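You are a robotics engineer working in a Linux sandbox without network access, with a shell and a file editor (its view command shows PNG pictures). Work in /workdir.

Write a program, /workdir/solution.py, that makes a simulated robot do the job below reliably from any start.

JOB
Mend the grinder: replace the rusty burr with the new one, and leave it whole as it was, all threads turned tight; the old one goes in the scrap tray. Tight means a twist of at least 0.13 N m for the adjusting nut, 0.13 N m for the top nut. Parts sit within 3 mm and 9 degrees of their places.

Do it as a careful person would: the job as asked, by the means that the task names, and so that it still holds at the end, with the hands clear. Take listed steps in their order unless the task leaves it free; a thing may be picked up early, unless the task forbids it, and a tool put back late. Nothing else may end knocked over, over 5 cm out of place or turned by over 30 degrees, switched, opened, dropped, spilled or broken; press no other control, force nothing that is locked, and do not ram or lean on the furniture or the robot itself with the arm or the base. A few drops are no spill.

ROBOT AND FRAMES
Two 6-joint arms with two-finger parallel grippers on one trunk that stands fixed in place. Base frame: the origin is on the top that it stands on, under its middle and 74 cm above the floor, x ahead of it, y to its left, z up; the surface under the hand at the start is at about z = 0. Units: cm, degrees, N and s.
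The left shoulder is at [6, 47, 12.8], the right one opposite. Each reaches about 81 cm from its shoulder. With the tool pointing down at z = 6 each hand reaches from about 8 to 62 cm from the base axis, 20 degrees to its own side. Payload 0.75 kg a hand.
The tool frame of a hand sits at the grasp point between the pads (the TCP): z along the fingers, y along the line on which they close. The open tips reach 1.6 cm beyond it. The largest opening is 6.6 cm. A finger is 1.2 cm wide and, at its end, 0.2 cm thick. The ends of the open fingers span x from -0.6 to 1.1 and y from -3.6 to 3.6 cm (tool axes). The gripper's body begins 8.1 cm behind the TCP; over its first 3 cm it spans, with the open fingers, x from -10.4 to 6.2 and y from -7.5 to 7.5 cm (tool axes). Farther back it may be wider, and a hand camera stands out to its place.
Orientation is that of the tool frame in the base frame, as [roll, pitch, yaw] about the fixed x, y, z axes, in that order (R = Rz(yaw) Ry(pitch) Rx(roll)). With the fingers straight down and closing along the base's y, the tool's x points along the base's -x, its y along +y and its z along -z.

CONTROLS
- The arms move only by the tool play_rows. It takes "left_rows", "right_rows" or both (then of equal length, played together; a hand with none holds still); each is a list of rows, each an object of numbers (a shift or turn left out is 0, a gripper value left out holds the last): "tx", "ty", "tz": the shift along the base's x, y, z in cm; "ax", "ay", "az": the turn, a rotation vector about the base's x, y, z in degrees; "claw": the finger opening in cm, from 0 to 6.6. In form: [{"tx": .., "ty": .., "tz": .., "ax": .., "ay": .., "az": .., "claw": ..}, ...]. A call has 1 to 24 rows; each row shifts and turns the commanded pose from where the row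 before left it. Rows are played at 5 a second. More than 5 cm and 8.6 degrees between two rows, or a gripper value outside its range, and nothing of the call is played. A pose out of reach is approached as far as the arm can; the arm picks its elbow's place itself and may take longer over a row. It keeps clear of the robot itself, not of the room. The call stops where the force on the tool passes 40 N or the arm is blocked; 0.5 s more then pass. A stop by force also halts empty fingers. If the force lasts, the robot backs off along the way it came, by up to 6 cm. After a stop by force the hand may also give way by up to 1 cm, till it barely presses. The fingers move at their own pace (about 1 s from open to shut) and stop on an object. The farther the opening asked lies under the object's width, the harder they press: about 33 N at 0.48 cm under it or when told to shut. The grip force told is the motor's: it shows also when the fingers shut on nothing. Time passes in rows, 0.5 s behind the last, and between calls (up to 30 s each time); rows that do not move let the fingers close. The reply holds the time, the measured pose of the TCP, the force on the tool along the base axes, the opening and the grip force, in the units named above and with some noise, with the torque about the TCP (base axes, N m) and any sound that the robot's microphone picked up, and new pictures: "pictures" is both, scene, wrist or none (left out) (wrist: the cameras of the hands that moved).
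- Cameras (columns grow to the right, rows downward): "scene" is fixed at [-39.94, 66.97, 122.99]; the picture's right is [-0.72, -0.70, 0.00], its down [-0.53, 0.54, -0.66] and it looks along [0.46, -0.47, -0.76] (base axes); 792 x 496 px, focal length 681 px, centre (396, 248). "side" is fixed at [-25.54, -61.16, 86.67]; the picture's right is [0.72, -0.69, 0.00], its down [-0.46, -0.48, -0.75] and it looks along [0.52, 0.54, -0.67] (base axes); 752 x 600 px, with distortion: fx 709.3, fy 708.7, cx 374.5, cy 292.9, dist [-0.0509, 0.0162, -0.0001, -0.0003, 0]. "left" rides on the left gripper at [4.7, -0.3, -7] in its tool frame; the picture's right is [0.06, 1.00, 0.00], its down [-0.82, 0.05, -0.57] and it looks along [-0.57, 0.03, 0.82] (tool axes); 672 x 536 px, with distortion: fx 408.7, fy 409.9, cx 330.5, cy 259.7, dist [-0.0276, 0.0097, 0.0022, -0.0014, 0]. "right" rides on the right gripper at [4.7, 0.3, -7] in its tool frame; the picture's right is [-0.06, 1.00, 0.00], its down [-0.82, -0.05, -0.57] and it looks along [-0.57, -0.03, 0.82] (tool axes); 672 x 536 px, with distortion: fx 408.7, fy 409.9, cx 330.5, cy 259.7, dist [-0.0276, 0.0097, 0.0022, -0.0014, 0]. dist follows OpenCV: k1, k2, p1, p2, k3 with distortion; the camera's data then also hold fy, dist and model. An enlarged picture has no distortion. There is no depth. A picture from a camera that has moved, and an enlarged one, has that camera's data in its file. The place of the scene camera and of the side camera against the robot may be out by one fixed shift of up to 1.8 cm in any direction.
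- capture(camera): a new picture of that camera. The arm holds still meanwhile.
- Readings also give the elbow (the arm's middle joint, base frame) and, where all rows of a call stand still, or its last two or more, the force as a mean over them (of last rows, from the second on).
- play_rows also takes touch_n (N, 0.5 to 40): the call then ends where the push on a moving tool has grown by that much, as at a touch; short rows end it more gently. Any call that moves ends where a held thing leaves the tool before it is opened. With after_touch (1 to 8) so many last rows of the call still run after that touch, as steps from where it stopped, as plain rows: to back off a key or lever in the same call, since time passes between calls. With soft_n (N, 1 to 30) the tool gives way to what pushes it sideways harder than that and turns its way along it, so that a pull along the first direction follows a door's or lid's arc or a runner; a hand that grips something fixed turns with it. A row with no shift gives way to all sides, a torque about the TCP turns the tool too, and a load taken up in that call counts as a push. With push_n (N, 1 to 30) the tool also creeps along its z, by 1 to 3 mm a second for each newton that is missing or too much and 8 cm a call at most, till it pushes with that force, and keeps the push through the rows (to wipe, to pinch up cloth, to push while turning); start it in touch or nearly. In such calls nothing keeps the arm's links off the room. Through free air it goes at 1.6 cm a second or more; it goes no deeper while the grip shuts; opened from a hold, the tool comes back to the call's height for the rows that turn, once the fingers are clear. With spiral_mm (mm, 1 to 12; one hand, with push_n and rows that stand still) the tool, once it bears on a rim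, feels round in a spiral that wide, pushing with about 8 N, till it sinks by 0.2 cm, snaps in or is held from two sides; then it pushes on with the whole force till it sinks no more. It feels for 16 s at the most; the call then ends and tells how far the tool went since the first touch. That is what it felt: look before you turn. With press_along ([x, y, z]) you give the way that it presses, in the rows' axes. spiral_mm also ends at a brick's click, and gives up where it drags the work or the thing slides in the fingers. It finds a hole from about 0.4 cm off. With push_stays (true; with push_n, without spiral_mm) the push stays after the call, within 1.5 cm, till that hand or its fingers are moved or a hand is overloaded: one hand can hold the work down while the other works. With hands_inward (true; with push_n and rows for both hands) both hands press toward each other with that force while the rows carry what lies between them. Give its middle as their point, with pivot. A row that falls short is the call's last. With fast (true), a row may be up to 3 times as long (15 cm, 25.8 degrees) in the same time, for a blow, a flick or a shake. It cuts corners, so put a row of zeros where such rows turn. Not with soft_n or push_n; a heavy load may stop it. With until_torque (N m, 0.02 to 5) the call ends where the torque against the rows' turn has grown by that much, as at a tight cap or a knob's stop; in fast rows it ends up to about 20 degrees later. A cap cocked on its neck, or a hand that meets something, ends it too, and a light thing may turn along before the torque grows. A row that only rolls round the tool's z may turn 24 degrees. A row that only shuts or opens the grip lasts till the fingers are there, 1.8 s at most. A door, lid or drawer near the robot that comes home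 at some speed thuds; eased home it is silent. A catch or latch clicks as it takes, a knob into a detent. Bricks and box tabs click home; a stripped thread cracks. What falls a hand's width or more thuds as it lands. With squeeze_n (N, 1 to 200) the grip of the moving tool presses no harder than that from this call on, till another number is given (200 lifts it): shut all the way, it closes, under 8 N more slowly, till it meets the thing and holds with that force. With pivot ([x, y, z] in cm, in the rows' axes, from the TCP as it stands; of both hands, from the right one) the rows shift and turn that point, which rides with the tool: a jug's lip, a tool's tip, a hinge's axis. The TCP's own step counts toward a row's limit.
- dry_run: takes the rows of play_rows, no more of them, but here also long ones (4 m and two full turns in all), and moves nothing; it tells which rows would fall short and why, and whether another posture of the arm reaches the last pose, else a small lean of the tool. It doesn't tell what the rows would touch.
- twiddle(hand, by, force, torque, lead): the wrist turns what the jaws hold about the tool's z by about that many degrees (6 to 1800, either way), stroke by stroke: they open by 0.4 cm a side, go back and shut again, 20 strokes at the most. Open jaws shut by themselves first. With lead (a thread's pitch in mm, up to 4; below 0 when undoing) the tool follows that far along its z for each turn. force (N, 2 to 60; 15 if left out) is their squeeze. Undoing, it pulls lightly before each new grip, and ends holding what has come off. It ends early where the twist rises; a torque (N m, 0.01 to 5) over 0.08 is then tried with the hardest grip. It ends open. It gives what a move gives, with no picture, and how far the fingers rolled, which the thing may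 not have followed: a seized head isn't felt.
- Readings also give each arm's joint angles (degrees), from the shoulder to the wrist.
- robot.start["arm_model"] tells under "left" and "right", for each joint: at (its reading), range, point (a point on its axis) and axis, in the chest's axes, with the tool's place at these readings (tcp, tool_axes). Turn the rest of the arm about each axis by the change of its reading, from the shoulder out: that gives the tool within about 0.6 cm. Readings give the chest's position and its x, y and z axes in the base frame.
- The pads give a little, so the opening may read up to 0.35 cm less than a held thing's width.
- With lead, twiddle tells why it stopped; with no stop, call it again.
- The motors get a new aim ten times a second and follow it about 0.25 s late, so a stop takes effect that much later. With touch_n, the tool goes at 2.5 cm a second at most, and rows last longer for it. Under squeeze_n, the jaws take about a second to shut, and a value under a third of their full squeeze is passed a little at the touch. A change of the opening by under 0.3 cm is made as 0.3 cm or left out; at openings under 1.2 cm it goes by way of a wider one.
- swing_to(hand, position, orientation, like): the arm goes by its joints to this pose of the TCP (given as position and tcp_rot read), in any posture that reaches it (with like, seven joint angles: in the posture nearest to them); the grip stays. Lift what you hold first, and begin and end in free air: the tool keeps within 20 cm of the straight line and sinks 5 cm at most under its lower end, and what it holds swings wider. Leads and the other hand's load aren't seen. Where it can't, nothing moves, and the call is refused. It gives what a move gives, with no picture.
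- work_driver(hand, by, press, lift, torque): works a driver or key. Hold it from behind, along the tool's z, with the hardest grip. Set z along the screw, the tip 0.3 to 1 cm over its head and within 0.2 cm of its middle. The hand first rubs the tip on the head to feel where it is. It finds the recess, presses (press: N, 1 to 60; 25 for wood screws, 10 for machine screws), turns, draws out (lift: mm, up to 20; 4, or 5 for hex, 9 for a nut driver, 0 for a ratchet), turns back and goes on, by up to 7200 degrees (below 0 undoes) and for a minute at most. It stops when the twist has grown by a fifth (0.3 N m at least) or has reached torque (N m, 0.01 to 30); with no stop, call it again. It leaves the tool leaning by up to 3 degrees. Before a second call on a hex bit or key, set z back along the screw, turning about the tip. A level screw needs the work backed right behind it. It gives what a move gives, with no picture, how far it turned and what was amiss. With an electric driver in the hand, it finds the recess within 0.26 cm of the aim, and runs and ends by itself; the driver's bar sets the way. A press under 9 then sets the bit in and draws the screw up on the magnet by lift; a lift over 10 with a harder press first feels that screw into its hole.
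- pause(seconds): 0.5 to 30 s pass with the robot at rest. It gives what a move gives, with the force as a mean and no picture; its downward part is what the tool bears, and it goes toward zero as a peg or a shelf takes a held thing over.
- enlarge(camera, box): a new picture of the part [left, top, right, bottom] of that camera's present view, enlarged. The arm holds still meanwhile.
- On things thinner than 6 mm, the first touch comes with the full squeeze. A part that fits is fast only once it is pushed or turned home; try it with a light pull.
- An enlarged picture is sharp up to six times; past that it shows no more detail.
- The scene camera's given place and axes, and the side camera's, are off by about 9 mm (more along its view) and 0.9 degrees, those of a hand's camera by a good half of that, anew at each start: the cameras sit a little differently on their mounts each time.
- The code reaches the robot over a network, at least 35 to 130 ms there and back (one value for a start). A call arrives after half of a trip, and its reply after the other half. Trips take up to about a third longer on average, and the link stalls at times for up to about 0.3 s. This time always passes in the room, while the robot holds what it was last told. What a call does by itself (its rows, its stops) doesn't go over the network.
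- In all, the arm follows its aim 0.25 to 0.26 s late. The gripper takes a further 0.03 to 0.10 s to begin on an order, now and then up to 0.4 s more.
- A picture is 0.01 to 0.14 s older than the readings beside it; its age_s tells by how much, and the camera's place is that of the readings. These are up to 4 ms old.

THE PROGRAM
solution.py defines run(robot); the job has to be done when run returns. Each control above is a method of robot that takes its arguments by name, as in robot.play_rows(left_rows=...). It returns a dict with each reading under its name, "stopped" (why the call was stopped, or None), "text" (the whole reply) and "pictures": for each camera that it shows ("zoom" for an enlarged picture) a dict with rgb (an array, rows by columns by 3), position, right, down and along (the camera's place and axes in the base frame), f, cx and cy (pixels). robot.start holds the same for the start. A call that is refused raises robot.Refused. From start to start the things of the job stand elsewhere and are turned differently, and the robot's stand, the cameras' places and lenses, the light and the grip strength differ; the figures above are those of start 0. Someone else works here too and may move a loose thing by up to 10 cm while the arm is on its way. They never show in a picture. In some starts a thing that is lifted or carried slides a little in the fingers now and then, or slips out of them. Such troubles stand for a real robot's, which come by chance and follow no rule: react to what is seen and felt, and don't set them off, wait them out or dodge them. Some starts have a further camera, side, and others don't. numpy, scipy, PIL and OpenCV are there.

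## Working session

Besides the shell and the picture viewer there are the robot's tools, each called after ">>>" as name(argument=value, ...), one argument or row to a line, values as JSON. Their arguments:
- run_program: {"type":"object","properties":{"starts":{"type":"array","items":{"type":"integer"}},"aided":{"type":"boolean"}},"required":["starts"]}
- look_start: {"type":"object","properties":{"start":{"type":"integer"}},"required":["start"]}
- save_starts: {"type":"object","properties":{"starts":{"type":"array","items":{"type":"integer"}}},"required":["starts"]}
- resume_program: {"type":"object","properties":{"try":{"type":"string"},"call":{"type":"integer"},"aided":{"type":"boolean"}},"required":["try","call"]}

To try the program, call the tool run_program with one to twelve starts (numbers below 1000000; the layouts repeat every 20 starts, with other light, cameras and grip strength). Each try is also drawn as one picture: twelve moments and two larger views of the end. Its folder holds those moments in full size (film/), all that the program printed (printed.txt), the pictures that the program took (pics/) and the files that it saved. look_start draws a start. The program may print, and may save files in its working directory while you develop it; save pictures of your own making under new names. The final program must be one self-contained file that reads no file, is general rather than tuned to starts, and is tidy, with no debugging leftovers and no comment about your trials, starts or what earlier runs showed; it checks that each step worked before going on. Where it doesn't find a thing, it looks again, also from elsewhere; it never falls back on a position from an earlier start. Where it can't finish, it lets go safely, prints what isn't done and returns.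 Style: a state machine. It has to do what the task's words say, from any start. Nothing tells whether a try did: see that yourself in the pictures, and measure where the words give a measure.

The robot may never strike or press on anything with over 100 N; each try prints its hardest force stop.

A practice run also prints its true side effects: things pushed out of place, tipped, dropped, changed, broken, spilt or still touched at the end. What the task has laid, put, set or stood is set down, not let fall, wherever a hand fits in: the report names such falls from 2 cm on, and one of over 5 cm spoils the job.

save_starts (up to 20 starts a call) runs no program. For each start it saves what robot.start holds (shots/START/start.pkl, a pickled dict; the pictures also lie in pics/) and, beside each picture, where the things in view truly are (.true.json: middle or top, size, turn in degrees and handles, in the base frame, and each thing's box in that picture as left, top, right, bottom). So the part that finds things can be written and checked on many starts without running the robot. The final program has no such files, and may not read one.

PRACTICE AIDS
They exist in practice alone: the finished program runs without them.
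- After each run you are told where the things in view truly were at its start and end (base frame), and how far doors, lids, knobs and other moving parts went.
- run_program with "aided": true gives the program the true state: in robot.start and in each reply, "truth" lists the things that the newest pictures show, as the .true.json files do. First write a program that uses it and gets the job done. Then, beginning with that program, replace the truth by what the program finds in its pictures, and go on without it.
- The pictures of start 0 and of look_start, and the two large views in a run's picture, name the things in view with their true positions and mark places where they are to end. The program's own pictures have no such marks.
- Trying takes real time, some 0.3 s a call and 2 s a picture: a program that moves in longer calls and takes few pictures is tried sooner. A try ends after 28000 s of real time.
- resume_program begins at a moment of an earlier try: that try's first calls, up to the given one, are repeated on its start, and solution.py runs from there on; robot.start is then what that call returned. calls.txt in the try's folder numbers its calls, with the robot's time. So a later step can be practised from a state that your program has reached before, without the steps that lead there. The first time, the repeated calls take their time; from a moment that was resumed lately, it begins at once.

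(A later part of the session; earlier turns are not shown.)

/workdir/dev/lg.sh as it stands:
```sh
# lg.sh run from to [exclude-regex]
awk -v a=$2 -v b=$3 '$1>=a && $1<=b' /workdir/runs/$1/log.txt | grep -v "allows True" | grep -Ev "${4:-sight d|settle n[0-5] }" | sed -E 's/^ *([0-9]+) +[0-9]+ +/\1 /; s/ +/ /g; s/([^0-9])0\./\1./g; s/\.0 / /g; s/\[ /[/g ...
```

```bash
cd /workdir && cat src/d_arm.py src/b_model.py
```

```text
# ---------------------------------------------------------------- an arm

JOINTS = [0, 1, 3, 4, 5, 6]
BAND = np.array([0.2, 0.6, 0.3, 0.3, 0.25, 0.25])       # how far a joint trails its aim before it moves
LEAVE = np.array([0.03, 0.05, 0.05, 0.5, 0.4, 0.4])     # joint errors not worth chasing
PADS = np.array([0.25, 0, 1.1])                         # where the fingertips bear on a part, in the tool's frame
TIPS = 1.6                                              # how far the fingertips reach beyond the TCP
TRAVEL = 26.0                                           # height of the TCP on its way from place to place
FOREARM_BALLS = 7


class Trouble(Exception):
    """A step did not go as it should."""


def pointing_down(at, yaw, lean=0.0):
    """Tool pose with the camera looking toward the yaw; a lean swings the fingertips that way."""
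    return upright(*at, yaw) @ frame(turn=(0, 180 - lean, 0))


def facing(tool):
    return bearing(-tool[:2, 0])


def crosswise(hold):
    """Whether a part that is held like that lies across the fingers."""
    return hold[2, 2] > -0.8


def row_of(step):
    return dict(zip(('tx', 'ty', 'tz', 'ax', 'ay', 'az'), step.tolist()))


class Arm:
    """Moves one arm in true coordinates, allowing for its joints' offsets and friction."""

    def __init__(self, robot, side):
        self.robot, self.side = robot, side
        model, chest = robot.start['arm_model'][side], np.array(robot.start['chest position'], float)
        chest = np.round(chest, 1)
        axes = np.array(model['axis'], float)[JOINTS]
        self.axes = axes / norm(axes, axis=1)[:, None]
        self.points = np.array(model['point'], float)[JOINTS] + chest
        self.zero = np.array(model['at'], float)[JOINTS]
        self.limits = np.array(model['range'], float)[JOINTS]
        self.shoulder = self.points[1]
        u, _, v = np.linalg.svd(np.array(model['tool_axes'], float).T)
        self.tip = np.eye(4)
        self.tip[:3, :3], self.tip[:3, 3] = u @ v, model['tcp'] + chest
        self.upper, self.fore, self.length = norm(np.diff([*self.points[[1, 2, 4]], self.tip[:3, 3]], axis=0), axis=1)
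        self.handed = np.sign(self.axes[5, 2])
        self.offsets, self.sag = np.zeros(6), np.zeros(6)
        self.hold = None
        self.note(robot.start)
        self.aim = self.solve(pointing_down(self.read[:3, 3], 0), self.q)
        self.lens = View(robot.start['pictures'][side])
        self.mount = inv(self.read) @ self.lens.read

    def forward(self, q, slopes=False):
        T, lines = np.eye(4), []
        for axis, point, angle in zip(self.axes, self.points, q - self.zero):
            lines.append((apply(T, point), T[:3, :3] @ axis))
            T = T @ frame(point, axis * angle) @ frame(-point)
        T = T @ self.tip
        if slopes:
            return T, np.array([np.r_[np.radians(np.cross(a, T[:3, 3] - p)), a] for p, a in lines]).T
        return T

    def solve(self, T, q, free=slice(0, 6), rounds=30):
        """Joint angles for the tool pose; with three joints free, for its working point alone."""
        q = np.array(q, float)
        point = self.point if free.stop == 3 else np.zeros(3)
        for _ in range(rounds):
            now, slopes = self.forward(q, True)
            miss = np.r_[apply(T, point) - apply(now, point), turn_of(T @ inv(now))][free]
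            if norm(miss) < 1e-3:
                break
            slopes = slopes[free, free]
            step = slopes.T @ np.linalg.solve(slopes @ slopes.T + 1e-5 * np.eye(len(miss)), miss)
            q[free] += step * min(1, 20 / np.abs(step).max())
        return q

    def note(self, reply):
        """Takes over the readings of a reply."""
        side = self.side
        self.read = frame(reply[side + '_position'])
        self.read[:3, :3] = Rotation.from_euler('xyz', reply[side + '_tcp_rot'], degrees=True).as_matrix()
        self.q = self.solve(self.read, np.array(reply[side + '_joint angles'])[JOINTS], rounds=2)
        self.force = np.array(reply[side + '_wrist_force'])
        self.twist = -np.dot(reply[side + '_moment'], self.read[:3, 2])
        self.opening = reply[side + '_opening']
        self.reply = reply
        return reply

    @property
    def pose(self):
        return self.forward(self.q + self.offsets)

    @property
    def camera(self):
        return self.pose @ self.mount

    @property
    def point(self):
        """The point of the tool that has to be in the right place: the foot of what it holds, else its pads."""
        return PADS if self.hold is None else self.hold[:3, 3]

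    @property
    def roll(self):
        """How far the wrist is rolled anticlockwise from the middle of its range."""
        return self.handed * self.q[5]

    def outward(self, at):
        return bearing(np.asarray(at)[:2] - self.shoulder[:2])

    def attitude(self, tool):
        """The tool's lean (a rotation vector) and roll, reckoned from the arm's own plane."""
        own = upright(0, 0, 0, -self.outward(tool[:3, 3])) @ tool
        axis = np.cross((0, 0, -1), own[:3, 2])
        lean = axis * tilt_of(own) / max(norm(axis), 1e-9)
        return np.r_[lean[:2], facing(frame(turn=-lean) @ own)]

    def posed(self, at, attitude):
        lean = frame(turn=(*attitude[:2], 0))
        return upright(*at, self.outward(at)) @ lean @ pointing_down((0, 0, 0), attitude[2])

    def wrist(self, tool):
        return apply(tool, (0, 0, -self.length))

    def elbow(self, tool):
        span = self.wrist(tool) - self.shoulder
        rise = np.arcsin(span[2] / norm(span)) + np.arccos(min(norm(span) / (self.upper + self.fore), 1))
        return self.shoulder + self.upper * np.r_[np.cos(rise) * heading(bearing(span)), np.sin(rise)]

    def cramped(self, tool):
        """Whether the wrist would be bent nearly to its limit."""
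        forearm = self.wrist(tool) - self.elbow(tool)
        return np.degrees(np.arccos(forearm @ tool[:3, 2] / norm(forearm))) > self.limits[4, 1] - 7

    def spare(self, tool):
        """How much farther the arm could stretch from this pose."""
        return self.upper + self.fore - norm(self.wrist(tool) - self.shoulder)

    def reaches(self, tool):
        near = norm((self.wrist(tool) - self.shoulder)[:2]) < 18 or self.cramped(tool)
        return tool[2, 2] < -0.6 and self.spare(tool) > 1.2 and abs(self.attitude(tool)[2]) < 162 and not near

    def eased(self, tool):
        """The pose, leaning outward as far as it takes to reach it."""
        attitude = self.attitude(tool)
        while (self.spare(tool) < 1.0 or self.cramped(tool)) and attitude[1] > -70:
            attitude[1] -= 0.5
            tool = self.posed(tool[:3, 3], attitude)
        return tool

    def balls(self, tool, opening):
        """The hand and then the forearm as balls: x, y, z and radius."""
        half = opening / 2
        hand = np.array([(0.3, half + 0.3, 1, 0.7), (0.2, half + 1, -1.5, 1.5), (-0.5, half + 2, -4.5, 2.5),
                         (0, 4.5, -10.5, 3.2), (3.8, 1.5, -9, 2.6), (-7.5, 2, -10.8, 3), (0, 1, -15, 5)])
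        hand = np.r_[hand, hand * (1, -1, 1, 1)]
        forearm = np.linspace((*self.wrist(tool), 3.8), (*self.elbow(tool), 3.8), FOREARM_BALLS)
        return np.r_[np.c_[apply(tool, hand[:, :3]), hand[:, 3]], forearm]

    @property
    def slack(self):
        """Where in its friction band each joint is aimed."""
        return np.clip(self.aim - self.q - self.sag, -BAND, BAND)

    def rows(self, postures):
        """The rows that take the command from the present aim through these postures."""
        aim, rows = self.aim, []
        for posture in postures:
            before, after = self.forward(aim), self.forward(posture + self.sag)
            turn = 23.9 if np.allclose(aim[:5], (posture + self.sag)[:5]) else 8.4
            step = np.r_[after[:3, 3] - before[:3, 3], turn_of(after @ inv(before))]
            parts = int(max(norm(step[:3]) / 4.5, norm(step[3:]) / turn)) + 1
            rows += [row_of(step / parts)] * parts
            aim = posture + self.sag
        return rows

    def play(self, postures, free=True, **options):
        """Aims the joints at these angles in turn, over and above their sag, which moves in free air reveal."""
        start, rows = self.q, self.rows(postures)
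        self.aim = postures[-1] + self.sag
        for first in range(0, len(rows), 24):
            reply = self.note(self.robot.play_rows(**{self.side + '_rows': rows[first:first + 24]}, **options))
            if reply['stopped'] or 'out of reach' in reply['text']:
                raise Trouble(f'the {self.side} arm did not get through ({reply["stopped"] or "out of reach"})')
        if free:
            moved = self.q - start
            slack = np.where(np.abs(moved) > 2 * BAND, 0.5 * (self.slack + BAND * np.sign(moved)), self.slack)
            self.sag = np.clip(self.aim - self.q - slack, -2, 2)
            self.aim = self.q + slack + self.sag

    def anchor(self):
        """Gives the arm its present pose as an outright command, so that its aim is known exactly."""
        self.sag = np.zeros(6)
        self.aim = self.q
        angles = Rotation.from_matrix(self.read[:3, :3]).as_euler('xyz', degrees=True)
        with suppress(self.robot.Refused):
            self.note(self.robot.swing_to(hand=self.side, position=self.read[:3, 3].tolist(),
                                          orientation=angles.tolist(), like=self.reply[self.side + '_joint angles']))

    def path(self, start, target, pace, turn):
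        """Poses along a straight line; the wrist rolls the way that its limits allow."""
        start, end = (np.r_[T[:3, 3], self.attitude(T)] for T in (start, self.eased(target)))
        change = end - start
        count = int(max(norm(change[:3]) / pace, norm(change[3:5]) * 1.4 / turn, abs(change[5]) / turn)) + 1
        return [self.eased(self.posed(point[:3], point[3:])) for point in np.linspace(start, end, count + 1)[1:]]

    def route(self, target):
        """Up to the travelling height, across, and down to the target."""
        here = self.pose
        if norm((here - target)[:2, 3]) < 1 and abs(wrap(facing(here) - facing(target))) < 15:
            return [target]
        height = max(TRAVEL, here[2, 3], target[2, 3])
        return [raised(T, height - T[2, 3]) for T in (here, target) if T[2, 3] < height - 1] + [target]

    def allows(self, target):
        """Whether the robot would let the hand travel to the target."""
        poses = [self.pose]
        for corner in self.route(target):
            poses += self.path(poses[-1], corner, 25, 60)
        steps = [np.r_[(b - a)[:3, 3], turn_of(b @ inv(a))] for a, b in zip(poses, poses[1:])]
        return 'fall short' not in self.robot.dry_run(**{self.side + '_rows': [row_of(s) for s in steps]})['text']

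    def glide(self, target, pace=3.0):
        """A straight move of that many cm a row."""
        q, slack, postures = self.q + self.offsets, self.slack, []
        for pose in self.path(self.pose, target, pace, 7):
            following = self.solve(pose, q)
            slack = np.clip(slack + 5 * (following - q), -BAND, BAND)
            q = following
            postures.append(q - self.offsets + slack)
        self.play(postures)

    def travel(self, target):
        for corner in self.route(target):
            self.glide(corner)

    def nudge(self, target, free=True):
        """A short move in which each joint is first taken across its friction band."""
        now, target = self.q + self.offsets, self.eased(target)
        goal = self.solve(target, now)
        goal[3:] = np.where(np.abs(goal - now) < LEAVE, now, goal)[3:]
        step = self.solve(target, goal, slice(0, 3)) - now
        moving = np.abs(step) > np.minimum(LEAVE, 0.05)
        self.play([self.q + np.where(moving, BAND * np.sign(step), 0.5 * self.slack) + moving * step], free)

    def way_to(self, target):
        return apply(self.eased(target), self.point) - apply(self.pose, self.point)

    def miss(self, target):
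        """How far the tool is from the target: sideways, in height, and turned."""
        way = self.way_to(target)
        return np.array([norm(way[:2]), abs(way[2]), norm(turn_of(inv(self.pose) @ self.eased(target)))])

    def settle(self, target, sideways, height=0.15):
        """Nudges the tool to the target, asking a little less with every try."""
        for attempt in range(14):
            if np.all(self.miss(target) < np.array([sideways, height, 0.9]) * (1 + max(0, attempt - 5) / 6)):
                return
            self.nudge(target)
        if np.any(self.miss(target) > (0.3 + sideways, 0.3 + height, 3)):
            raise Trouble(f'the {self.side} hand does not come to its place')

    def creep(self, target, step, firm=np.inf):
        """Up or down in short steps, steering against drift. False where the push on the tool grows that firm."""
        rise = self.way_to(target)[2]
        pushes, steer = [0.0], np.zeros(2)
        for left in np.linspace(rise, 0, int(abs(rise) / step) + 2)[1:]:
            self.nudge(shifted(target, (*steer, -left)), free=False)
            steer = np.clip(steer + 0.5 * self.way_to(raised(target, -left))[:2], -0.35, 0.35)
            push = -np.sign(rise) * self.force[2]
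            if push > max(np.median(pushes), 0) + firm:
                return False
            pushes.append(push)
        return True

    def relax(self):
        """Stops pushing on whatever the tool touches."""
        self.play([self.q], free=False)

    def spin(self, by, sink=0.0, **options):
        """Turns the hand anticlockwise about its axis while the other joints rest, or sink by so many cm."""
        q = self.solve(raised(self.pose, -sink), self.q + self.offsets) - self.offsets
        roll = np.eye(6)[5] * self.handed * (by + BAND[5] * np.sign(by))
        self.play([q + roll * t for t in np.linspace(0, 1, int(abs(by) / 23) + 2)], free=False, **options)

    def spin_on(self, by):
        """Turns the hand a little farther and leaves the aim of the other joints as it is."""
        self.play([self.aim - self.sag + np.eye(6)[5] * self.handed * by], free=False)

    def steady_twist(self):
        """The mean of several readings of the twist."""
        twists = [self.twist]
        for _ in range(3):
            self.note(self.robot.pause(seconds=0.5))
            twists.append(self.twist)
        return np.mean(twists)

    def grip(self, opening):
        self.note(self.robot.play_rows(**{self.side + '_rows': [{'claw': float(min(opening, 6.6))}]}))

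    def grips(self, width):
        return abs(self.opening + 0.1 - width) < 0.3 and self.reply[self.side + '_grip_force'] > 8

    def look(self, box=None):
        if box is None:
            return View(self.robot.capture(camera=self.side)['pictures'][self.side])
        return View(self.robot.enlarge(camera=self.side, box=box)['pictures']['zoom'])

    def hand(self):
        """The fingers as a body in the hand's camera."""
        return fingers(self.opening), inv(self.mount)


# ---------------------------------------------------------------- shapes

PAINT = dict(table=(175, 163, 130), wood=(115, 70, 38), red=(150, 42, 34), iron=(52, 51, 50), brass=(135, 95, 20),
             blue=(62, 86, 94), steel=(140, 135, 120), rust=(105, 62, 36), green=(62, 98, 58), black=(24, 23, 20))

# A convex piece. Its outline counts with that weight; a crease shows even against its own paint.
# A shape is a list of them from the bottom up.
Solid = namedtuple('Solid', 'name paint points weight crease', defaults=(1.0, False))


class Part(NamedTuple):
    """A part of the grinder."""
    shape: list
    seat: float             # the height of its foot on the shaft
    height: float
    width: float            # where it is gripped
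    tips: float             # the height of the fingertips on it
    period: int = 0         # the turn after which it fits again; 0 if it fits at any
    pitch: float = 0.0
    thread: float = 0.0     # the length of its thread
    droop: float = 0.0      # how far it tips while it is loose on the shaft
    rolls: tuple = ()       # the angles about its x axis at which it can come to lie after a fall
    handle: tuple = ()      # the point by which it is taken then
    sure: float = 0.88      # the share of its outline that tells it from everything else in a picture


def lathe(*profile, at=(0, 0)):
    """Points of a turned shape from (radius, z) pairs."""
    ring = np.array([heading(a) for a in np.arange(0, 360, 5.0)])
    return np.concatenate([np.c_[r * ring + at, np.full(len(ring), z)] for r, z in profile])


def block(*profile, corner=0.0):
    """Points of a square shape from (half width, z) pairs."""
    angles = np.add.outer(np.arange(4) * 90.0, np.linspace(0, 90, 5) if corner else [45.0])
    return np.array([[*((half - corner) * np.sign(heading(row.mean())) + corner * heading(a)), z]
                     for half, z in profile for row in angles for a in row])


def placed(solids, T):
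    return [solid._replace(points=apply(T, solid.points)) for solid in solids]


def radius_of(solids):
    return max(norm(solid.points[:, :2], axis=1).max() for solid in solids)


def fingers(opening):
    shape = np.array([(0.85, 0.2, 1.6), (0.85, -0.012, 1.6), (-0.12, -0.015, 1.6), (2.1, 2.9, -4.6),
                      (-2.95, 0.78, -6.1), (-1, 4, -6.1)]) + (0, opening / 2, 0)
    return [Solid('finger', 'black', shape * (1, side, 1)) for side in (1, -1)]


def burr_shape(paint):
    return [Solid('foot', paint, lathe((1.71, 0)), 0.3, True),
            Solid('cone', paint, lathe((1.71, 0), (1.71, 0.3), (1.25, 1.75)), 0.3),
            Solid('neck', paint, lathe((1.25, 1.75), (1.25, 3.6)), 0.5),
            Solid('face', paint, lathe((1.25, 3.6)), 1, True),
            Solid('hole', 'black', block((0.68, 3.6)), 1, True)]


def crank_shape():
    x = np.linspace(1.1, 7.9, 10)
    y = 0.71 * np.sin((x - 1.27) / 7.2 * 2 * np.pi)
    across = [0.56 * heading(90 + np.degrees(np.arctan(slope))) for slope in np.gradient(y, x)]
    cuts = [[(*(p + side * d), z) for side in (-1, 1) for z in (0, 0.33)] for p, d in zip(np.c_[x, y], across)]
    return [*[Solid('arm', 'iron', np.array(a + b)) for a, b in zip(cuts, cuts[1:])],
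            Solid('arm', 'iron', lathe((0.98, 0), (0.98, 0.33), at=(8.5, 0))),
            Solid('hub', 'iron', lathe((1.3, 0), (1.3, 1.4))),
            Solid('hole', 'black', block((0.44, 1.4)), 1, True),
            Solid('stem', 'wood', lathe((0.55, 0.3), (0.65, 1.9), at=(8.5, 0)), 0),
            Solid('knob', 'wood', lathe((0.8, 1.7), (1.27, 2.14), (1.27, 3.28), (0.8, 3.7), at=(8.5, 0)))]


def ring_shape(paint, radius, height, hole):
    return [Solid('wall', paint, lathe((radius, 0), (radius, height)), 0.5),
            Solid('face', paint, lathe((radius, height)), 1, True), hole]


PARTS = {
    'rusty burr': Part(burr_shape('rust'), 8.2, 3.6, 2.5, 2.35, 90, rolls=(98,), handle=(0, 0, 2.9)),
    'burr': Part(burr_shape('steel'), 8.2, 3.6, 2.5, 2.35, 90, rolls=(98,), handle=(0, 0, 2.9)),
    'cover': Part([Solid('dome', 'red', lathe((5, 0.55), (5, 0.79), (3.9, 1.66), (3, 2.2))),
                   Solid('boss', 'red', lathe((1.575, 2.25), (1.575, 3.65)), 0.4, True),
                   Solid('hole', 'steel', lathe((0.655, 3.7)), 1, True)], 10.3, 3.7, 3.15, 2.6),
    'adjusting nut': Part(ring_shape('brass', 2.09, 1.1, Solid('hole', 'brass', lathe((0.66, 1.1)), 1, True)),
                          14.0, 1.1, 4.2, 0.2, 0, 0.175, 1.1),
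    'collar': Part(ring_shape('blue', 1.4, 0.9, Solid('hole', 'black', block((0.44, 0.9)), 1, True)),
                   15.1, 0.9, 2.8, 0.22, 90),
    'crank': Part(crank_shape(), 16.0, 1.4, 2.6, 0.3, 360, droop=5.5, rolls=(86, -86), handle=(8.5, 0, 2.7)),
    'top nut': Part([Solid('hole', 'black', lathe((0.35, -0.01)), 1, True),
                     Solid('cap', 'brass', lathe((1.25, 0), (1.25, 1.28), (0.98, 1.76), (0.45, 1.99)))],
                    17.4, 2.0, 2.5, 0.3, 0, 0.1, 0.6, rolls=(90, 125, 180), handle=(0, 0, 0.8))}
UPPER_PARTS = ['cover', 'adjusting nut', 'collar', 'crank', 'top nut']
TRAY = [Solid('tray', 'green', block((5.2, 0), (5.5, 1.6), (5.5, 2.2), corner=1.2))]
THINGS = {**PARTS, 'tray': Part(TRAY, 0, 2.2, 11, 0, 90, sure=0.62)}
TRAY_FLOOR = 0.4
CLEAR = 19.1        # a part whose foot is this high is off the shaft
BODY = [Solid('foot', 'wood', block((6.69, 0.1), (6.69, 1.05), corner=0.25)),
        Solid('box', 'wood', block((5.75, 0.9), (5.75, 6.6)), 0),
        Solid('plate', 'wood', block((6.36, 6.85), (6.36, 7.34), corner=0.25)),
        Solid('throat', 'iron', lathe((3, 7.4), (4.8, 10)), 0),
        Solid('hopper', 'iron', lathe((5, 10), (5, 10.8))),
        Solid('bowl', 'black', lathe((4.635, 10.8)), 1, True)]
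TRUNK = [Solid('trunk', 'iron', lathe((radius, top), at=(x, 0))) for x, radius, top in
         ((0, 5, 5), (0, 3.2, 13), (-1, 2, 60))]


def grounded(solids, pose):
    """The pose, raised or lowered till the solids touch the table."""
    return raised(pose, -min(solid.points[:, 2].min() for solid in placed(solids, pose)))


def rolled(name, roll):
    """The pose of a thing that lies on the table, rolled over by that angle."""
    thing = THINGS[name]
    return grounded(thing.shape, frame(turn=(roll, 0, 0)) @ upright(0, 0, -thing.height / 2)) if roll else np.eye(4)


def shaft_above(z):
    """What shows of the shaft over that height."""
    sections = [('big square', block, 0.6, 8.6, 11.6, 0), ('thread', lathe, 0.6, 11.8, 14.85, 1),
                ('square', block, 0.4, 15.0, 17.27, 0.5), ('tip', lathe, 0.3, 17.4, 18.5, 1)]
    return [Solid(name, 'steel', form((half, max(low, z)), (half, high)), weight)
            for name, form, half, low, high, weight in sections if high > z + 0.1]


def grinder_shape(stack, unsure=None):
    """The grinder with parts at these heights on its shaft. Only what is sure to be in place counts for its outline."""
    solids, top = list(BODY), 0
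    for name, height in stack.items():
        for solid in placed(PARTS[name].shape, upright(0, 0, height)):
            loose = name == unsure or solid.name in ('arm', 'knob', 'foot', 'cone')
            solids += [] if solid.name == 'hole' else [solid._replace(weight=0 if loose else solid.weight)]
        top = height + PARTS[name].height
    return solids + shaft_above(top)


def columns(solids):
    """The room that solids take up on the table, as points with the height of their tops."""
    points = []
    for solid in solids:
        rim = cv2.convexHull(solid.points[:, :2].astype(np.float32))
        grid = lattice(rim[:, 0].mean(0), np.ptp(rim[:, 0], axis=0).max() / 2, 0.8)
        inside = [point for point in grid if cv2.pointPolygonTest(rim, point.tolist(), False) > 0]
        points += [(*point, solid.points[:, 2].max()) for point in [*rim[::3, 0], *inside]]
    return np.array(points)
```

```bash
cd /workdir && cat src/f_scene.py; cat src/a_geom.py
```

```text
# ---------------------------------------------------------------- what is where

MIDDLE, EXTENT = np.array([20.0, 0.0]), 55      # the part of the table that is mapped
CELLS, MAP = lattice(MIDDLE, EXTENT, 1), (2 * EXTENT + 1,) * 2
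PATCH = np.ones((3, 3))                         # a cell and its neighbours
BETWEEN = 36                                    # how far from its middle the work between the two arms reaches
SIGHT = 45                                      # how far from a hand's camera the table is made out
LYING = spread(0.4, 0.4, 0.25, 0.5, 0.5, 10)    # how far a thing on the table may be from a guess of its pose


class Shot(namedtuple('Shot', 'arm q view front')):
    """A hand camera's picture with the arm's posture and what was in the hand."""

    @property
    def camera(self):
        return self.arm.forward(self.q + self.arm.offsets) @ self.arm.mount


class Scene:
    """What is known of the grinder, the loose things and the table, and how it is found out."""

    def __init__(self, arms):
        self.arms = arms
        self.calibration = Calibration(arms)
        self.stack = {name: PARTS[name].seat for name in ['rusty burr', *UPPER_PARTS]}
        self.lying = {name: upright(*MIDDLE) for name in ('tray', 'burr')}
        self.missing = set(self.lying)
        self.rolls = {}     # for things that have strayed, and so may have fallen over: the angle at which they lie
        self.held = None
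        self.room = None    # for each cell: how far it is from all that is not known to be bare table
        self.mishaps = []   # the poses in which a hand has met with trouble

    @property
    def grinder(self):
        return self.calibration.grinder

    @property
    def top(self):
        return [None, *self.stack][-1]

    @property
    def scrapped(self):
        """Whether the rusty burr lies in the tray."""
        burr, tray = self.lying.get('rusty burr'), self.lying['tray']
        return burr is not None and 'rusty burr' not in self.missing and np.abs((inv(tray) @ burr)[:2, 3]).max() < 4.5

    def on_shaft(self, z, yaw=0.0):
        return self.grinder @ upright(0, 0, z, yaw)

    def pose_of(self, name):
        return self.lying[name] @ rolled(name, self.rolls.get(name, 0))

    def front(self, arm):
        """What rides in front of the arm's camera."""
        held = [] if arm.hold is None else [(PARTS[self.held].shape, inv(arm.mount) @ arm.hold)]
        return [*held, arm.hand()]

    def shoot(self, arm, box=None):
        return Shot(arm, arm.q, arm.look(box), self.front(arm))

    def shown(self, arm, tool, solids, pose):
        """How much of that body's outline the camera would show with the tool there."""
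        return Outline(arm.lens, [(solids, inv(tool @ arm.mount) @ pose), *self.front(arm)], traced=[0]).weight.sum()

    def open_view(self, arm, tool, solids, pose):
        """The nearest tool pose beside the given one from which the held part leaves enough of that body in view."""
        ahead, left = heading(facing(tool)), heading(facing(tool) + 90)
        tools = [tool] + [shifted(tool, (*(y * left - 2 * ahead), 0)) for y in (5, -5, 8, -8, 11, -11)]
        shown = [self.shown(arm, T, solids, pose) for T in tools]
        enough = min(150, 0.85 * max(shown))
        order = sorted(range(len(tools)), key=lambda k: (-min(shown[k], enough), (k + 1) // 2, -arm.spare(tools[k])))
        return next(tools[k] for k in order if k == 0 or arm.allows(tools[k]))

    def bodies(self, *without):
        """The shapes and poses of all whose place is known."""
        names = sorted(set(self.lying) - self.missing - set(without))
        loose = [(THINGS[name].shape, self.pose_of(name)) for name in names]
        return [*loose, (grinder_shape(self.stack), self.grinder)]

    def obstacles(self, *without):
        return columns(TRUNK + [solid for shape, pose in self.bodies(*without) for solid in placed(shape, pose)])

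    # ---- the first survey

    def fit_mount(self, arm, shots):
        """Finds how the camera sits on the hand from the fingers, which alone stay dark in all its pictures."""
        view = copy(shots[0].view)
        view.rgb = np.max([shot.view.rgb for shot in shots], 0)
        fit = best(Fit(view, *arm.hand(), spread(0.5, 0.5, 0.6, 0.3, 0.3, 0.3), reach) for reach in (70, 40))
        if not sound(fit, 0.85):
            raise Trouble(f'the {arm.side} fingers are not to be made out')
        self.calibration.set_mount(arm, inv(fit.pose))

    def guess_grinder(self, views):
        """Places the grinder where most of the (view, camera) pairs show a red patch as large as its cover."""
        places = [place for view, camera in views for area, place in red_patches(view, camera, 11.5)
                  if 35 < area < 110 and np.abs(place - MIDDLE).max() < BETWEEN]
        if not places:
            raise Trouble('the grinder is not in sight')
        groups = [[other for other in places if norm(other - place) < 6] for place in places]
        self.calibration.place_grinder(upright(*np.median(max(groups, key=len), 0)), 3)

    def calibrate(self, arm, first):
        """Takes a picture of the grinder at rest and learns the arm's errors from it."""
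        shot = self.shoot(arm)
        fit = self.match(shot, grinder_shape(self.stack), 7, 48 if first else 18)
        if first:
            self.calibration.place_grinder(shot.camera @ fit.pose, 3)
        self.calibration.update(arm, fit)
        return shot

    def find_crank(self, shots):
        """Turns the grinder's frame by quarters till its x runs along the crank."""
        def evidence(yaw):
            return sum((self.fit_crank(shot, yaw).hit - 0.5).sum() for shot in shots)

        self.calibration.state[-1] += max((0, 90, 180, 270), key=evidence)

    # ---- the table

    def table(self, shot):
        """The cells that the picture shows beside all that is known, and their colours."""
        view, to_camera = shot.view, inv(shot.camera)
        seen = apply(to_camera, np.c_[CELLS, np.zeros(len(CELLS))])
        pixels = view.project(seen)
        near = norm(CELLS - shot.camera[:2, 3], axis=1) < SIGHT
        cells = np.flatnonzero(view.inside(pixels, 3) & (seen[:, 2] > 5) & near)
        known = [(shape, to_camera @ pose) for shape, pose in self.bodies()] + shot.front
        covered = cv2.dilate(Outline(view, known, traced=[]).layers, np.ones((13, 13)))
        cells = cells[covered[tuple(pixels[cells, ::-1].astype(int).T)] == 0]
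        return cells, log_colour(view.sample(pixels[cells] + lattice((0, 0), 2, 2)[:, None]).mean(0))

    def chart(self, shots):
        """Takes the table to be bare as far as its yellow, in the mean of all pictures, goes on without a step."""
        total, count = np.zeros((2, len(CELLS)))
        for arm in self.arms:
            cells, colours = map(np.concatenate, zip(*[self.table(shot) for shot in shots if shot.arm is arm]))
            np.add.at(total, cells, light(colours) * off_table(colours)[:, 2])
            np.add.at(count, cells, light(colours))
        yellow = np.where(count > 0, total / np.maximum(count, 1), 1).reshape(MAP)
        even = ndimage.binary_opening(ndimage.morphological_gradient(yellow, footprint=PATCH) < 0.03, PATCH)
        labels, number = ndimage.label(even)
        stretches = [labels == k + 1 for k in range(number)]
        table = [stretch for stretch in stretches if stretch.sum() > 300 and abs(yellow[stretch].mean()) < 0.035]
        if not table:
            raise Trouble('the bare table is not to be made out')
        self.measure_room(ndimage.binary_dilation(np.any(table, 0), PATCH).ravel())

    def measure_room(self, bare):
        """Works out the room from the bare cells and those that known things take up."""
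        bare = bare | (cKDTree(self.obstacles(*self.rolls)[:, :2]).query(CELLS)[0] < 4)
        bare = ndimage.binary_closing(bare.reshape(MAP), PATCH)
        self.room = (ndimage.distance_transform_edt(bare) - ndimage.distance_transform_edt(~bare)).ravel()

    def room_at(self, points):
        cells = np.atleast_2d(points)[:, :2] - MIDDLE + EXTENT
        return ndimage.map_coordinates(self.room.reshape(MAP), cells.T[::-1], order=1, mode='nearest')

    def bar(self, place):
        self.measure_room((self.room > 0) & (norm(CELLS - place, axis=1) > 4))

    # ---- the grinder

    def match(self, shot, solids, reach, swing):
        """Fits the grinder where it is expected or, failing that, within that reach and swing of there."""
        pose, covariance = self.calibration.predict(shot.arm)
        covariance = 4 * covariance + spread(0.1, 0.1, 0.1, 0.3, 0.3, 0.5)
        fits = [Fit(shot.view, solids, pose, covariance, 12, before=shot.front)]
        if not sound(best(fits, 60), 0.75):
            yaws = yaw_of(self.grinder) + np.arange(-swing, swing + 1, 6)
            poses = sweep(shot.view, shot.camera, solids, self.grinder[:3, 3], reach, yaws, shot.front)
            fits += [Fit(shot.view, solids, inv(shot.camera) @ pose, spread(1, 1, 1, 4, 4, 4), 18, before=shot.front)
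                     for pose in poses[:4]]
        fit = best(fits, 60)
        if not sound(fit, 0.6):
            raise Trouble('the grinder is not where it was')
        return fit

    def sight(self, arm, unsure=None, afresh=False):
        """Looks at the grinder and, if enough of it is in view, corrects its place against the arm."""
        shot, solids = self.shoot(arm), grinder_shape(self.stack, unsure)
        if self.shown(arm, arm.pose, solids, self.grinder) > 80:
            fit = self.match(shot, solids, *((12, 36) if afresh else (3, 12)))
            change = twist_of(inv(self.grinder) @ shot.camera @ fit.pose)
            self.calibration.loosen(0.03 + 0.5 * norm(change[:2]), 0.1 + 0.5 * abs(change[5]))
            self.calibration.update(arm, fit)
        return shot

    def gauge(self, arm):
        """Looks at the grinder and measures how high its top part sits. False if the part is not on the shaft."""
        name, part = self.top, PARTS[self.top]
        shot = self.sight(arm, unsure=name)
        grinder = inv(shot.camera) @ self.grinder
        below = grinder_shape({other: z for other, z in self.stack.items() if other != name})

        def fit_at(z):
            return Fit(shot.view, part.shape, grinder @ frame((0, 0, z), (0, part.droop, 0)),
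                       spread(0.05, 0.05, 0.3, 2, 3, 6), 8 + part.droop,
                       [(below, grinder)], [(shaft_above(z + part.height), grinder), *shot.front])

        fits = [fit_at(self.stack[name])]
        if not sound(best(fits), 0.7):
            fits += map(fit_at, np.arange(part.seat, CLEAR, 0.4))
        fit = best(fits)
        if sound(fit, 0.5):
            self.stack[name] = (inv(grinder) @ fit.pose)[2, 3]
        return sound(fit, 0.5)

    def fit_crank(self, shot, yaw):
        grinder = inv(shot.camera) @ self.grinder
        return Fit(shot.view, PARTS['crank'].shape, grinder @ upright(0, 0, PARTS['crank'].seat, yaw),
                   spread(0.1, 0.1, 0.1, 1, 1, 2), 6, [(BODY, grinder)], shot.front)

    def crank_turn(self, arm):
        """Looks how far the crank of the whole grinder is turned on its shaft."""
        shot = self.sight(arm, afresh=True)
        fit = best(self.fit_crank(shot, yaw) for yaw in range(-6, 7))
        if not sound(fit, 0.4):
            raise Trouble('the crank is not to be made out')
        return yaw_of(inv(self.grinder) @ shot.camera @ fit.pose)

    def rise(self, arm, most):
        """How far the grinder has come off the table with a hand that has risen by the most."""
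        shot = self.shoot(arm)
        pose, covariance = self.calibration.predict(arm)
        covariance = 4 * covariance + spread(0.2, 0.2, 0.3, 1, 1, 1)
        fit = best((Fit(shot.view, grinder_shape(self.stack), pose @ upright(0, 0, z), covariance, 10,
                        before=shot.front) for z in (0, most / 2, most)), least=80)
        return (inv(pose) @ fit.pose)[2, 3] if sound(fit, 0.6) else 0.0

    # ---- loose things

    def vacant(self, name, place):
        """Whether the part can lie there. One that has not strayed may have hidden the table from the survey."""
        others = [pose[:2, 3] for other, pose in self.lying.items() if other not in (name, 'tray', *self.missing)]
        return self.room_at(place)[0] > (1 if name in self.rolls else -3) and all(norm(place - p) > 2 for p in others)

    def spot(self, name, shot, reach, support, around=None):
        """Takes the thing to lie where the picture shows it, within reach of its last place or another.

        Gives the support for that, or 0 if there is less than asked."""
        thing, last = THINGS[name], self.lying[name]
        size, centre = radius_of(thing.shape), last[:3, 3] if around is None else around
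        front = shot.front + [(grinder_shape(self.stack), inv(shot.camera) @ self.grinder)] * (name in self.missing)
        fits = {}
        for roll in [0, *thing.rolls * (name in self.rolls)]:
            stance, period = rolled(name, roll), 360 if roll % 180 else thing.period
            axes = np.kron(np.eye(2), stance[:3, :3])
            yaws = yaw_of(last) + np.arange(-period / 2, period / 2 + 1, min(22.5, 70 / size))
            poses = [pose for pose in sweep(shot.view, shot.camera, thing.shape, centre, reach, yaws, front, stance)
                     if name == 'tray' or self.vacant(name, pose[:2, 3])]
            for pose in [last @ stance] * (name not in self.missing) + poses[:4]:
                fit = Fit(shot.view, thing.shape, inv(shot.camera) @ pose, axes.T @ LYING @ axes, 10, before=front)
                fits[fit] = roll
        shown = 0.75 * (around is not None)
        fit = best((fit for fit in fits if fit.tint > 0.22 and fit.shown > shown), least=min(10 * size, 45))
        if not sound(fit, support):
            return 0
        self.lying[name] = levelled(shot.camera @ fit.pose @ inv(rolled(name, fits[fit])))
        self.missing.discard(name)
        if name in self.rolls:
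            self.rolls[name] = fits[fit]
        self.measure_room(self.room > 0)
        return fit.support

    def blots(self, shot):
        """The places where something small and unknown shows amid bare table."""
        cells, colours = self.table(shot)
        bare = (self.room[cells] > 2) & (norm(CELLS[cells], axis=1) > 8)
        odd, off = np.zeros(MAP, np.uint8), off_table(colours[bare])
        odd.flat[cells[bare]] = (norm(off[:, 1:], axis=1) > 0.06) | (np.abs(off[:, 0]) > 0.3)
        _, _, sizes, middles = cv2.connectedComponentsWithStats(odd)
        return [middle + MIDDLE - EXTENT for middle, area in zip(middles, sizes[:, cv2.CC_STAT_AREA]) if 2 < area < 250]

    def seek(self, arm, name):
        """Looks for a missing thing all over the picture; for one that has strayed, closely at blots and the tray."""
        shot, reach = self.shoot(arm), max(radius_of(THINGS[name].shape) + 1.5, 4)
        if name not in self.rolls:
            return self.spot(name, shot, BETWEEN, THINGS[name].sure)
        last, tray = self.lying[name][:2, 3], self.lying['tray'][:2, 3]
        places = self.blots(shot) + [tray] * bool(norm(tray - last) < 15)
        for place in sorted(places, key=lambda place: norm(place - last))[:8]:
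            seen = apply(inv(shot.camera), (*place, 0))
            if shot.view.inside(shot.view.project(seen)):
                close = self.shoot(arm, shot.view.box_round(seen, 12 * shot.view.f / seen[2]))
                if self.spot(name, close, reach, 0.62, (*place, 0)):
                    return True
        return False

    def locate(self, arm, name):
        """Finds a thing on the table under the hand. False if it lies so differently that plans have to change."""
        shot, last = self.shoot(arm), self.pose_of(name)
        if not (self.spot(name, shot, 2, 0.42 if self.rolls.get(name) else 0.58) or self.spot(name, shot, 12, 0.72)):
            self.lose(name, last)
            raise Trouble(f'the {name} is not where it was')
        change = twist_of(inv(last) @ self.pose_of(name))
        return norm(change[:3]) < 1.5 and norm(change[3:]) < 15

    def measure_hold(self, arm, closely=False):
        """Measures how the part sits in the fingers."""
        part = PARTS[self.held]
        if not arm.grips(part.width):
            raise Trouble(f'the {self.held} is not held as it should be')
        if crosswise(arm.hold):
            return
        view, axes = arm.look(), np.kron(np.eye(2), arm.hold[:3, :3])
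        prior = axes.T @ spread(0.3, 0.3, 0.3, 1.5, 4, 4) @ axes

        def fit_after(x=0.0, z=0.0, tilt=0.0):
            slide = frame(PADS + (x, 0, z), (0, tilt, 0)) @ frame(-PADS)
            return Fit(view, part.shape, inv(arm.mount) @ slide @ arm.hold, prior, 14, before=[arm.hand()])

        fit = best([fit_after()])
        if not sound(fit, 0.75):
            slid = best(fit_after(x, z, tilt) for x in (0, -0.5, 0.5) for z in (0, 0.5) for tilt in (0, -12, 12))
            fit = slid if fit is None or sound(slid, fit.support + 0.15) else fit
        if sound(fit, 0.5) and closely:
            view = arm.look(view.box_round(apply(fit.pose, (0, 0, 0.7 * part.height)), view.size[1] / 5))
            prior = inv(inv(prior) + 0.3 * fit.information)
            fit = best([Fit(view, part.shape, fit.pose, prior, 8, before=[arm.hand()])])
        if sound(fit, 0.5):
            arm.hold = arm.mount @ fit.pose

    def forget(self, name):
        for record in (self.stack, self.lying, self.rolls):
            record.pop(name, None)
        self.missing.discard(name)

    def take(self, arm, name, pose):
        self.held, arm.hold = name, inv(arm.pose) @ pose
        self.forget(name)

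    def put_on(self, name, z):
        self.forget(name)
        self.stack[name] = z

    def lose(self, name, pose):
        """The part has to be looked for, below that pose first."""
        self.forget(name)
        self.lying[name] = upright(*pose[:2, 3], 0, yaw_of(pose))
        self.missing.add(name)
        self.rolls[name] = 0

    def let_go(self, arm):
        """The name and the pose of the part that leaves the hand."""
        name, pose = self.held, arm.pose @ arm.hold
        self.held = arm.hold = None
        return name, pose


from collections import namedtuple
from contextlib import suppress
from copy import copy
from typing import NamedTuple

import cv2
import numpy as np
from scipy import ndimage
from scipy.spatial import cKDTree
from scipy.spatial.transform import Rotation

# ---------------------------------------------------------------- geometry (cm, degrees)

inv = np.linalg.inv
norm = np.linalg.norm


def frame(at=(0, 0, 0), turn=(0, 0, 0)):
    """Rigid transform from a position and a rotation vector."""
    T = np.eye(4)
    T[:3, :3] = Rotation.from_rotvec(np.array(turn, float), degrees=True).as_matrix()
    T[:3, 3] = at
    return T


def upright(x, y, z=0.0, yaw=0.0):
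    return frame((x, y, z), (0, 0, yaw))


def apply(T, points):
    return np.asarray(points, float) @ T[:3, :3].T + T[:3, 3]


def turn_of(T):
    return Rotation.from_matrix(T[:3, :3]).as_rotvec(degrees=True)


def twist_of(T):
    return np.r_[T[:3, 3], turn_of(T)]


def yaw_of(T):
    return np.degrees(np.arctan2(T[1, 0], T[0, 0]))


def tilt_of(T):
    return np.degrees(np.arccos(np.clip(abs(T[2, 2]), 0, 1)))


def wrap(angle, period=360.0):
    return (angle + period / 2) % period - period / 2


def bearing(v):
    return np.degrees(np.arctan2(v[1], v[0]))


def heading(yaw):
    return np.array([np.cos(np.radians(yaw)), np.sin(np.radians(yaw))])


def spread(*sigmas):
    return np.diag(np.square(np.array(sigmas, float)))


def jacobian(function, x):
    here = function(x)
    return np.array([function(x + 1e-3 * d) - here for d in np.eye(len(x))]).T / 1e-3


def shifted(T, by):
    return frame(by) @ T


def raised(T, by):
    return shifted(T, (0, 0, by))


def levelled(T):
    return upright(*T[:3, 3], yaw_of(T))


def lattice(centre, reach, step):
    line = np.arange(-round(reach / step), round(reach / step) + 1) * step
    return np.stack(np.meshgrid(line, line), -1).reshape(-1, 2) + centre
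```

```bash
cd /workdir && ls runs | tail -30; cat dev/build.sh; cat dev/trace.py; ls dev; cat dev/tt.py
```

```text
025_start105
025_start106
025_start111
025_start112
025_start115
025_start116
026_start202
026_start203
026_start205
026_start206
026_start210
026_start211
026_start212
026_start215
026_start216
026_start217
026_start218
026_start219
027_start300
027_start301
027_start303
027_start304
027_start305
027_start307
027_start308
027_start309
027_start310
027_start313
027_start314
027_start318
#!/bin/bash
# build.sh [dev files to append]
cd /workdir
python - "$@" <<'P'
import glob,sys
parts=[open(f).read().strip('\n') for f in sorted(glob.glob('src/*.py'))]+[open(f'dev/{n}.py').read() for n in sys.argv[1:]]
open('solution.py','w').write('\n\n\n'.join(parts).rstrip('\n')+'\n')
P
python -m py_compile solution.py
# ---- dev tracing (not part of the final program)
import sys as _sys
np.set_printoptions(precision=2,suppress=True,linewidth=250)
_N={'cover':'hopper cover','collar':'locking collar','crank':'grinder crank','tray':'boxmill scrap'}
class _T: job=None; fits=[]; f=None; pic=0
def _truth(name):
    for _,_,_,r in _T.job.robot.log[::-1]:
        if r.get('truth'):
            for t in r['truth']:
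                if t['name']==_N.get(name,name): return 'T[%s z%s y%s t%s]'%(t.get('centre',t.get('top'))[:2],t.get('foot_top_z',[0])[0],t['yaw'],t.get('tilt'))
            return 'T[unseen]'
    return ''
def _log(*a):
    print('%4d %4.0f'%(_T.job.robot.n,_T.job.arm.reply['time']),*a,file=_T.f,flush=True)
_best=best
def best(fits,least=8):
    f=_best(fits,least); _T.fits.append(f); return f
def _sup(k): return ' '.join('%.2f/%d'%(f.support,len(f.hit)) if f else '-' for f in _T.fits[k:])
def _wrap(cls,name,before,after):
    f=getattr(cls,name)
    def g(self,*a,**k):
        del _T.fits[:-40]; mark=object(); n0=_T.job.robot.n; b=before(self,*a,**k); keep=_T.fits; _T.fits=[]; r='RAISED'
        try: r=f(self,*a,**k); return r
        finally: _log(after(self,r,b,n0,*a,**k),_sup(0)); _T.fits=keep
    setattr(cls,name,g)
_no=lambda *a,**k:None
def _pz(T): return '%s y%.0f t%.1f'%(T[:3,3],yaw_of(T),tilt_of(T))
def _forces(arm,n0,key='_wrist_force',i=2,fmt='%.0f'): return ' '.join(fmt%r[arm.side+key][i] for n,_,_,r in _T.job.robot.log[n0+1:] if arm.side+key in r)
for _n in 'survey search inspect unscrew lift_off fit_on screw_on straighten park scrap pick_up recover take_stock give_up'.split():
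    def _b(s,n=_n): _log('==',n,s.scene.held or (s.due if n=='pick_up' else s.scene.top)); return s.scene.held
    _wrap(Job,_n,_b,lambda s,r,b,n0,n=_n:'-- %s %s %s grinder %s %s'%(n,s.arm.side,repr(_sys.exc_info()[1]) if r=='RAISED' else '',s.scene.calibration.state[24:],_truth('grinder')))
_wrap(Arm,'creep',_no,lambda s,r,b,n0,t,*a,**k:'  creep %s to %.2f miss %s Fz %s Fxy %s'%(r,apply(s.pose,s.point)[2],s.miss(t),_forces(s,n0),s.force[:2]))
_wrap(Arm,'settle',_no,lambda s,r,b,n0,t,*a,**k:'  settle n%d miss %s'%(_T.job.robot.n-n0,s.miss(t)))
_wrap(Arm,'allows',_no,lambda s,r,b,n0,t:'  allows %s %s'%(r,t[:3,3]))
_wrap(Job,'close',_no,lambda s,r,b,n0,name:'  close w%.2f g%.0f F%s roll %.0f'%(s.arm.opening,s.arm.reply[s.arm.side+'_grip_force'],s.arm.force,s.arm.roll))
_wrap(Job,'tighten',_no,lambda s,r,b,n0,idle:'  tighten %s idle %.2f Mz %s'%(r,idle,_forces(s.arm,n0,'_moment',2,'%.2f')))
_wrap(Scene,'sight',lambda s,a,**k:inv(a.camera)@s.on_shaft(17),lambda s,r,b,n0,a,**k:'  sight d%s'%twist_of(inv(b)@inv(a.camera)@s.on_shaft(17)))
_wrap(Scene,'calibrate',_no,lambda s,r,b,n0,a,first:'  cal %s %s %s'%(a.side,a.offsets,s.calibration.state[24:]))
_wrap(Scene,'fit_mount',_no,lambda s,r,b,n0,a,sh:'  mount')
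_wrap(Scene,'gauge',_no,lambda s,r,b,n0,a:'  gauge %s %s %.2f %s'%(s.top,r,s.stack[s.top],_truth(s.top)))
_wrap(Scene,'crank_turn',_no,lambda s,r,b,n0,a:'  crank_turn %s %s nut %s grinder %s'%(r if r=='RAISED' else round(r,1),_truth('crank'),_truth('top nut'),_truth('grinder')))
_wrap(Scene,'rise',_no,lambda s,r,b,n0,a,m:'  rise %s %s %s'%(r if r=='RAISED' else round(r,2),_truth('grinder'),_truth(s.held)))
_wrap(Scene,'spot',lambda s,n,*a:s.lying[n],lambda s,r,b,n0,n,sh,reach,sup,*a:'  spot %s r%d %s roll %s %s d%s %s'%(n,reach,r,s.rolls.get(n),_pz(s.lying[n]),twist_of(inv(b)@s.lying[n])[[0,1,2,5]],_truth(n)))
_wrap(Scene,'measure_hold',lambda s,a,**k:a.hold,lambda s,r,b,n0,a,**k:'  hold%s d%s on %s %s'%('!'*len(k),twist_of(inv(b)@a.hold),_pz(inv(s.grinder)@a.pose@a.hold),_truth(s.held)))
def run(robot):
    _T.f=open('log.txt','w'); _T.job=Job(Rec(robot)); _T.job.run()
allmock.sh
base0.py
base1.py
base2.py
base3.py
build.sh
cs.py
dr.py
e1.py
e10.py
e11.py
e12.py
e13.py
e14.py
e2.py
e3.py
e4.py
e5.py
e6.py
e7.py
e8.py
e9.py
e_drop.py
fing.py
fing2.py
fric.py
fric2.py
g.pkl
gm.py
h.py
harv.py
harv2.py
hsurvey.py
kin.py
ld.py
lg.sh
mk.sh
mock.py
ms.sh
plot.py
poses.pkl
pv.py
rec.py
rp.py
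shape.py
shape2.py
sheet.py
sol_022.py
sol_024.py
src_023
src_024
src_025
src_026
src_027
sub.py
t1.py
t10.py
t11.py
t12.py
t13.py
t14.py
t15.py
t16.py
t17.py
t18.py
t19.py
t2.py
t20.py
t21.py
t22.py
t23.py
t24.py
t25.py
t26.py
t27.py
t28.py
t29.py
t3.py
t30.py
t31.py
t32.py
t33.py
t34.py
t35.py
t4.py
t5.py
t6.py
t7.py
t8.py
t9.py
trace.py
tt.py
vw.py
# truth timeline: python dev/tt.py RUN name [from to]
import pickle,sys,numpy as np
def load(run):
    out=[]
    with open(f'/workdir/runs/{run}/log.pkl','rb') as f:
        while True:
            try: out.append(pickle.load(f))
            except EOFError: return out
if __name__=='__main__':
    L=load(sys.argv[1]); name=sys.argv[2]; a,b=(int(sys.argv[3]),int(sys.argv[4])) if len(sys.argv)>3 else (0,1e9)
    last=None
    for n,c,kw,r in L:
        if a<=n<=b and r.get('truth') and c in('capture','enlarge','start'):
            T={t['name']:t for t in r['truth']}
            if name in T:
                t=T[name]; g=T.get('grinder')
                s=(t.get('centre'),t.get('foot_top_z'),t['yaw'],t.get('tilt'),g and g['yaw'])
                if s!=last: print(n,*s)
                last=s
```

```bash
cd /workdir && W=150 bash dev/lg.sh 027_start314 785 935 'settle|sight|allows'; python dev/tt.py 027_start314 grinder 780 935; cat dev/t31.py; ls runs/027_start300; cat runs/027_start300/printed.txt | head -30
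```

```text
789 close w4.12 g33 F[.4 -.5 -.5] roll 160 
794 gauge adj 14.80 T[[22.3, 15.1] z14.7 y21 t0] .73/173 .73/173
799 close w4.04 g33 F[.4 -.7 5.2] roll 159 
804 gauge adj 14.61 T[[22.3, 15.1] z14.6 y65 t0] .73/188 .73/188
810 close w4.06 g33 F[1. -3.2 -.3] roll 160 
815 gauge adj 14.43 T[[22.5, 15.1] z14.4 y102 t0] .70/176 .70/176
819 close w4.12 g33 F[2.1 -1.7 .3] roll 160 
824 gauge adj 14.29 T[[22.8, 15.0] z14.3 y143 t0] .73/171 .73/171
826 close w4.01 g33 F[-2.5 3.2 -.1] roll 160 
871 tighten False idle -.00 Mz .00 .00 .08 .05 .04 .07 .02 .07 .09 .07 .04 .06 .07 .04 .03 .06 .06 .05 .08 .07 .03 .03 .02 .02 .05 .01 .01 .02 .04 .00
875 gauge adj 14.13 T[[23.3, 14.9] z14.1 y-174 t0] .76/172 .76/172
879 close w4.07 g32 F[1.2 -3.2 -.2] roll 159 
919 tighten idle -.00 Mz .00 .03 .06 .06 .04 .05 .01 .04 .04 .08 .07 .04 .04 .05 .07 .04 .07 .04 .05 .04 .05 .06 .01 .01 .04 .03 .01 .03 .05 .01 .02 .
922 gauge adj 14.03 T[[23.4, 14.8] z14 y-69 t0] .74/175 .74/175
922 -- screw_on left grinder [23.42 14.97 -61.86] T[[23.2, 14.7] z y-63 t0] 
922 == pick_up collar
928 spot collar r2 .9704142011834319 roll None [7.92 23.98 .17] y-93 t d[-.01 -.12 .08 -1.37] T[[7.9, 23.6] z y-90 t0] .97/92
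783 [21.7, 15.0, 9.3] [0.0, 18.6] -53.0 0 -53.0
794 [22.1, 15.0, 9.3] [0.0, 18.6] -56.0 0 -56.0
815 [22.3, 14.9, 9.3] [0.0, 18.6] -57.0 0 -57.0
824 [22.5, 14.9, 9.3] [0.0, 18.6] -59.0 0 -59.0
875 [23.1, 14.8, 9.3] [0.0, 18.6] -63.0 0 -63.0
922 [23.2, 14.7, 9.3] [0.0, 18.6] -63.0 0 -63.0
import sys,numpy as np
sys.path.insert(0,'dev')
from tt import load
np.set_printoptions(precision=2,suppress=True,linewidth=250)
L=load(sys.argv[1]); a,b=int(sys.argv[2]),int(sys.argv[3]); side=sys.argv[4] if len(sys.argv)>4 else 'left'
for n,c,kw,r in L:
    if a<=n<=b:
        rows=kw.get(side+'_rows') if kw else None
        s=np.sum([[x.get(k,0) for k in 'tx ty tz ax ay az'.split()] for x in rows],0) if rows else ''
        print(n,c[:4],s,r.get(side+'_position'),r.get(side+'_joint angles'),r.get(side+'_wrist_force'))
calls.txt
film
film.png
log.pkl
log.txt
pics
printed.txt
solution.py
Trouble: the left arm did not get through (stopped in row 6 (left hand): the held thing left the tool; the commanded pose is now the measured one).
Trouble: the left arm did not get through (stopped in row 7 (left hand): the held thing left the tool; the commanded pose is now the measured one).
Trouble: the crank is nowhere to be seen.
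Trouble: the crank is not where it was.
Not done: the crank is not on the grinder; the top nut is not on the grinder; the top nut is not tight.
```

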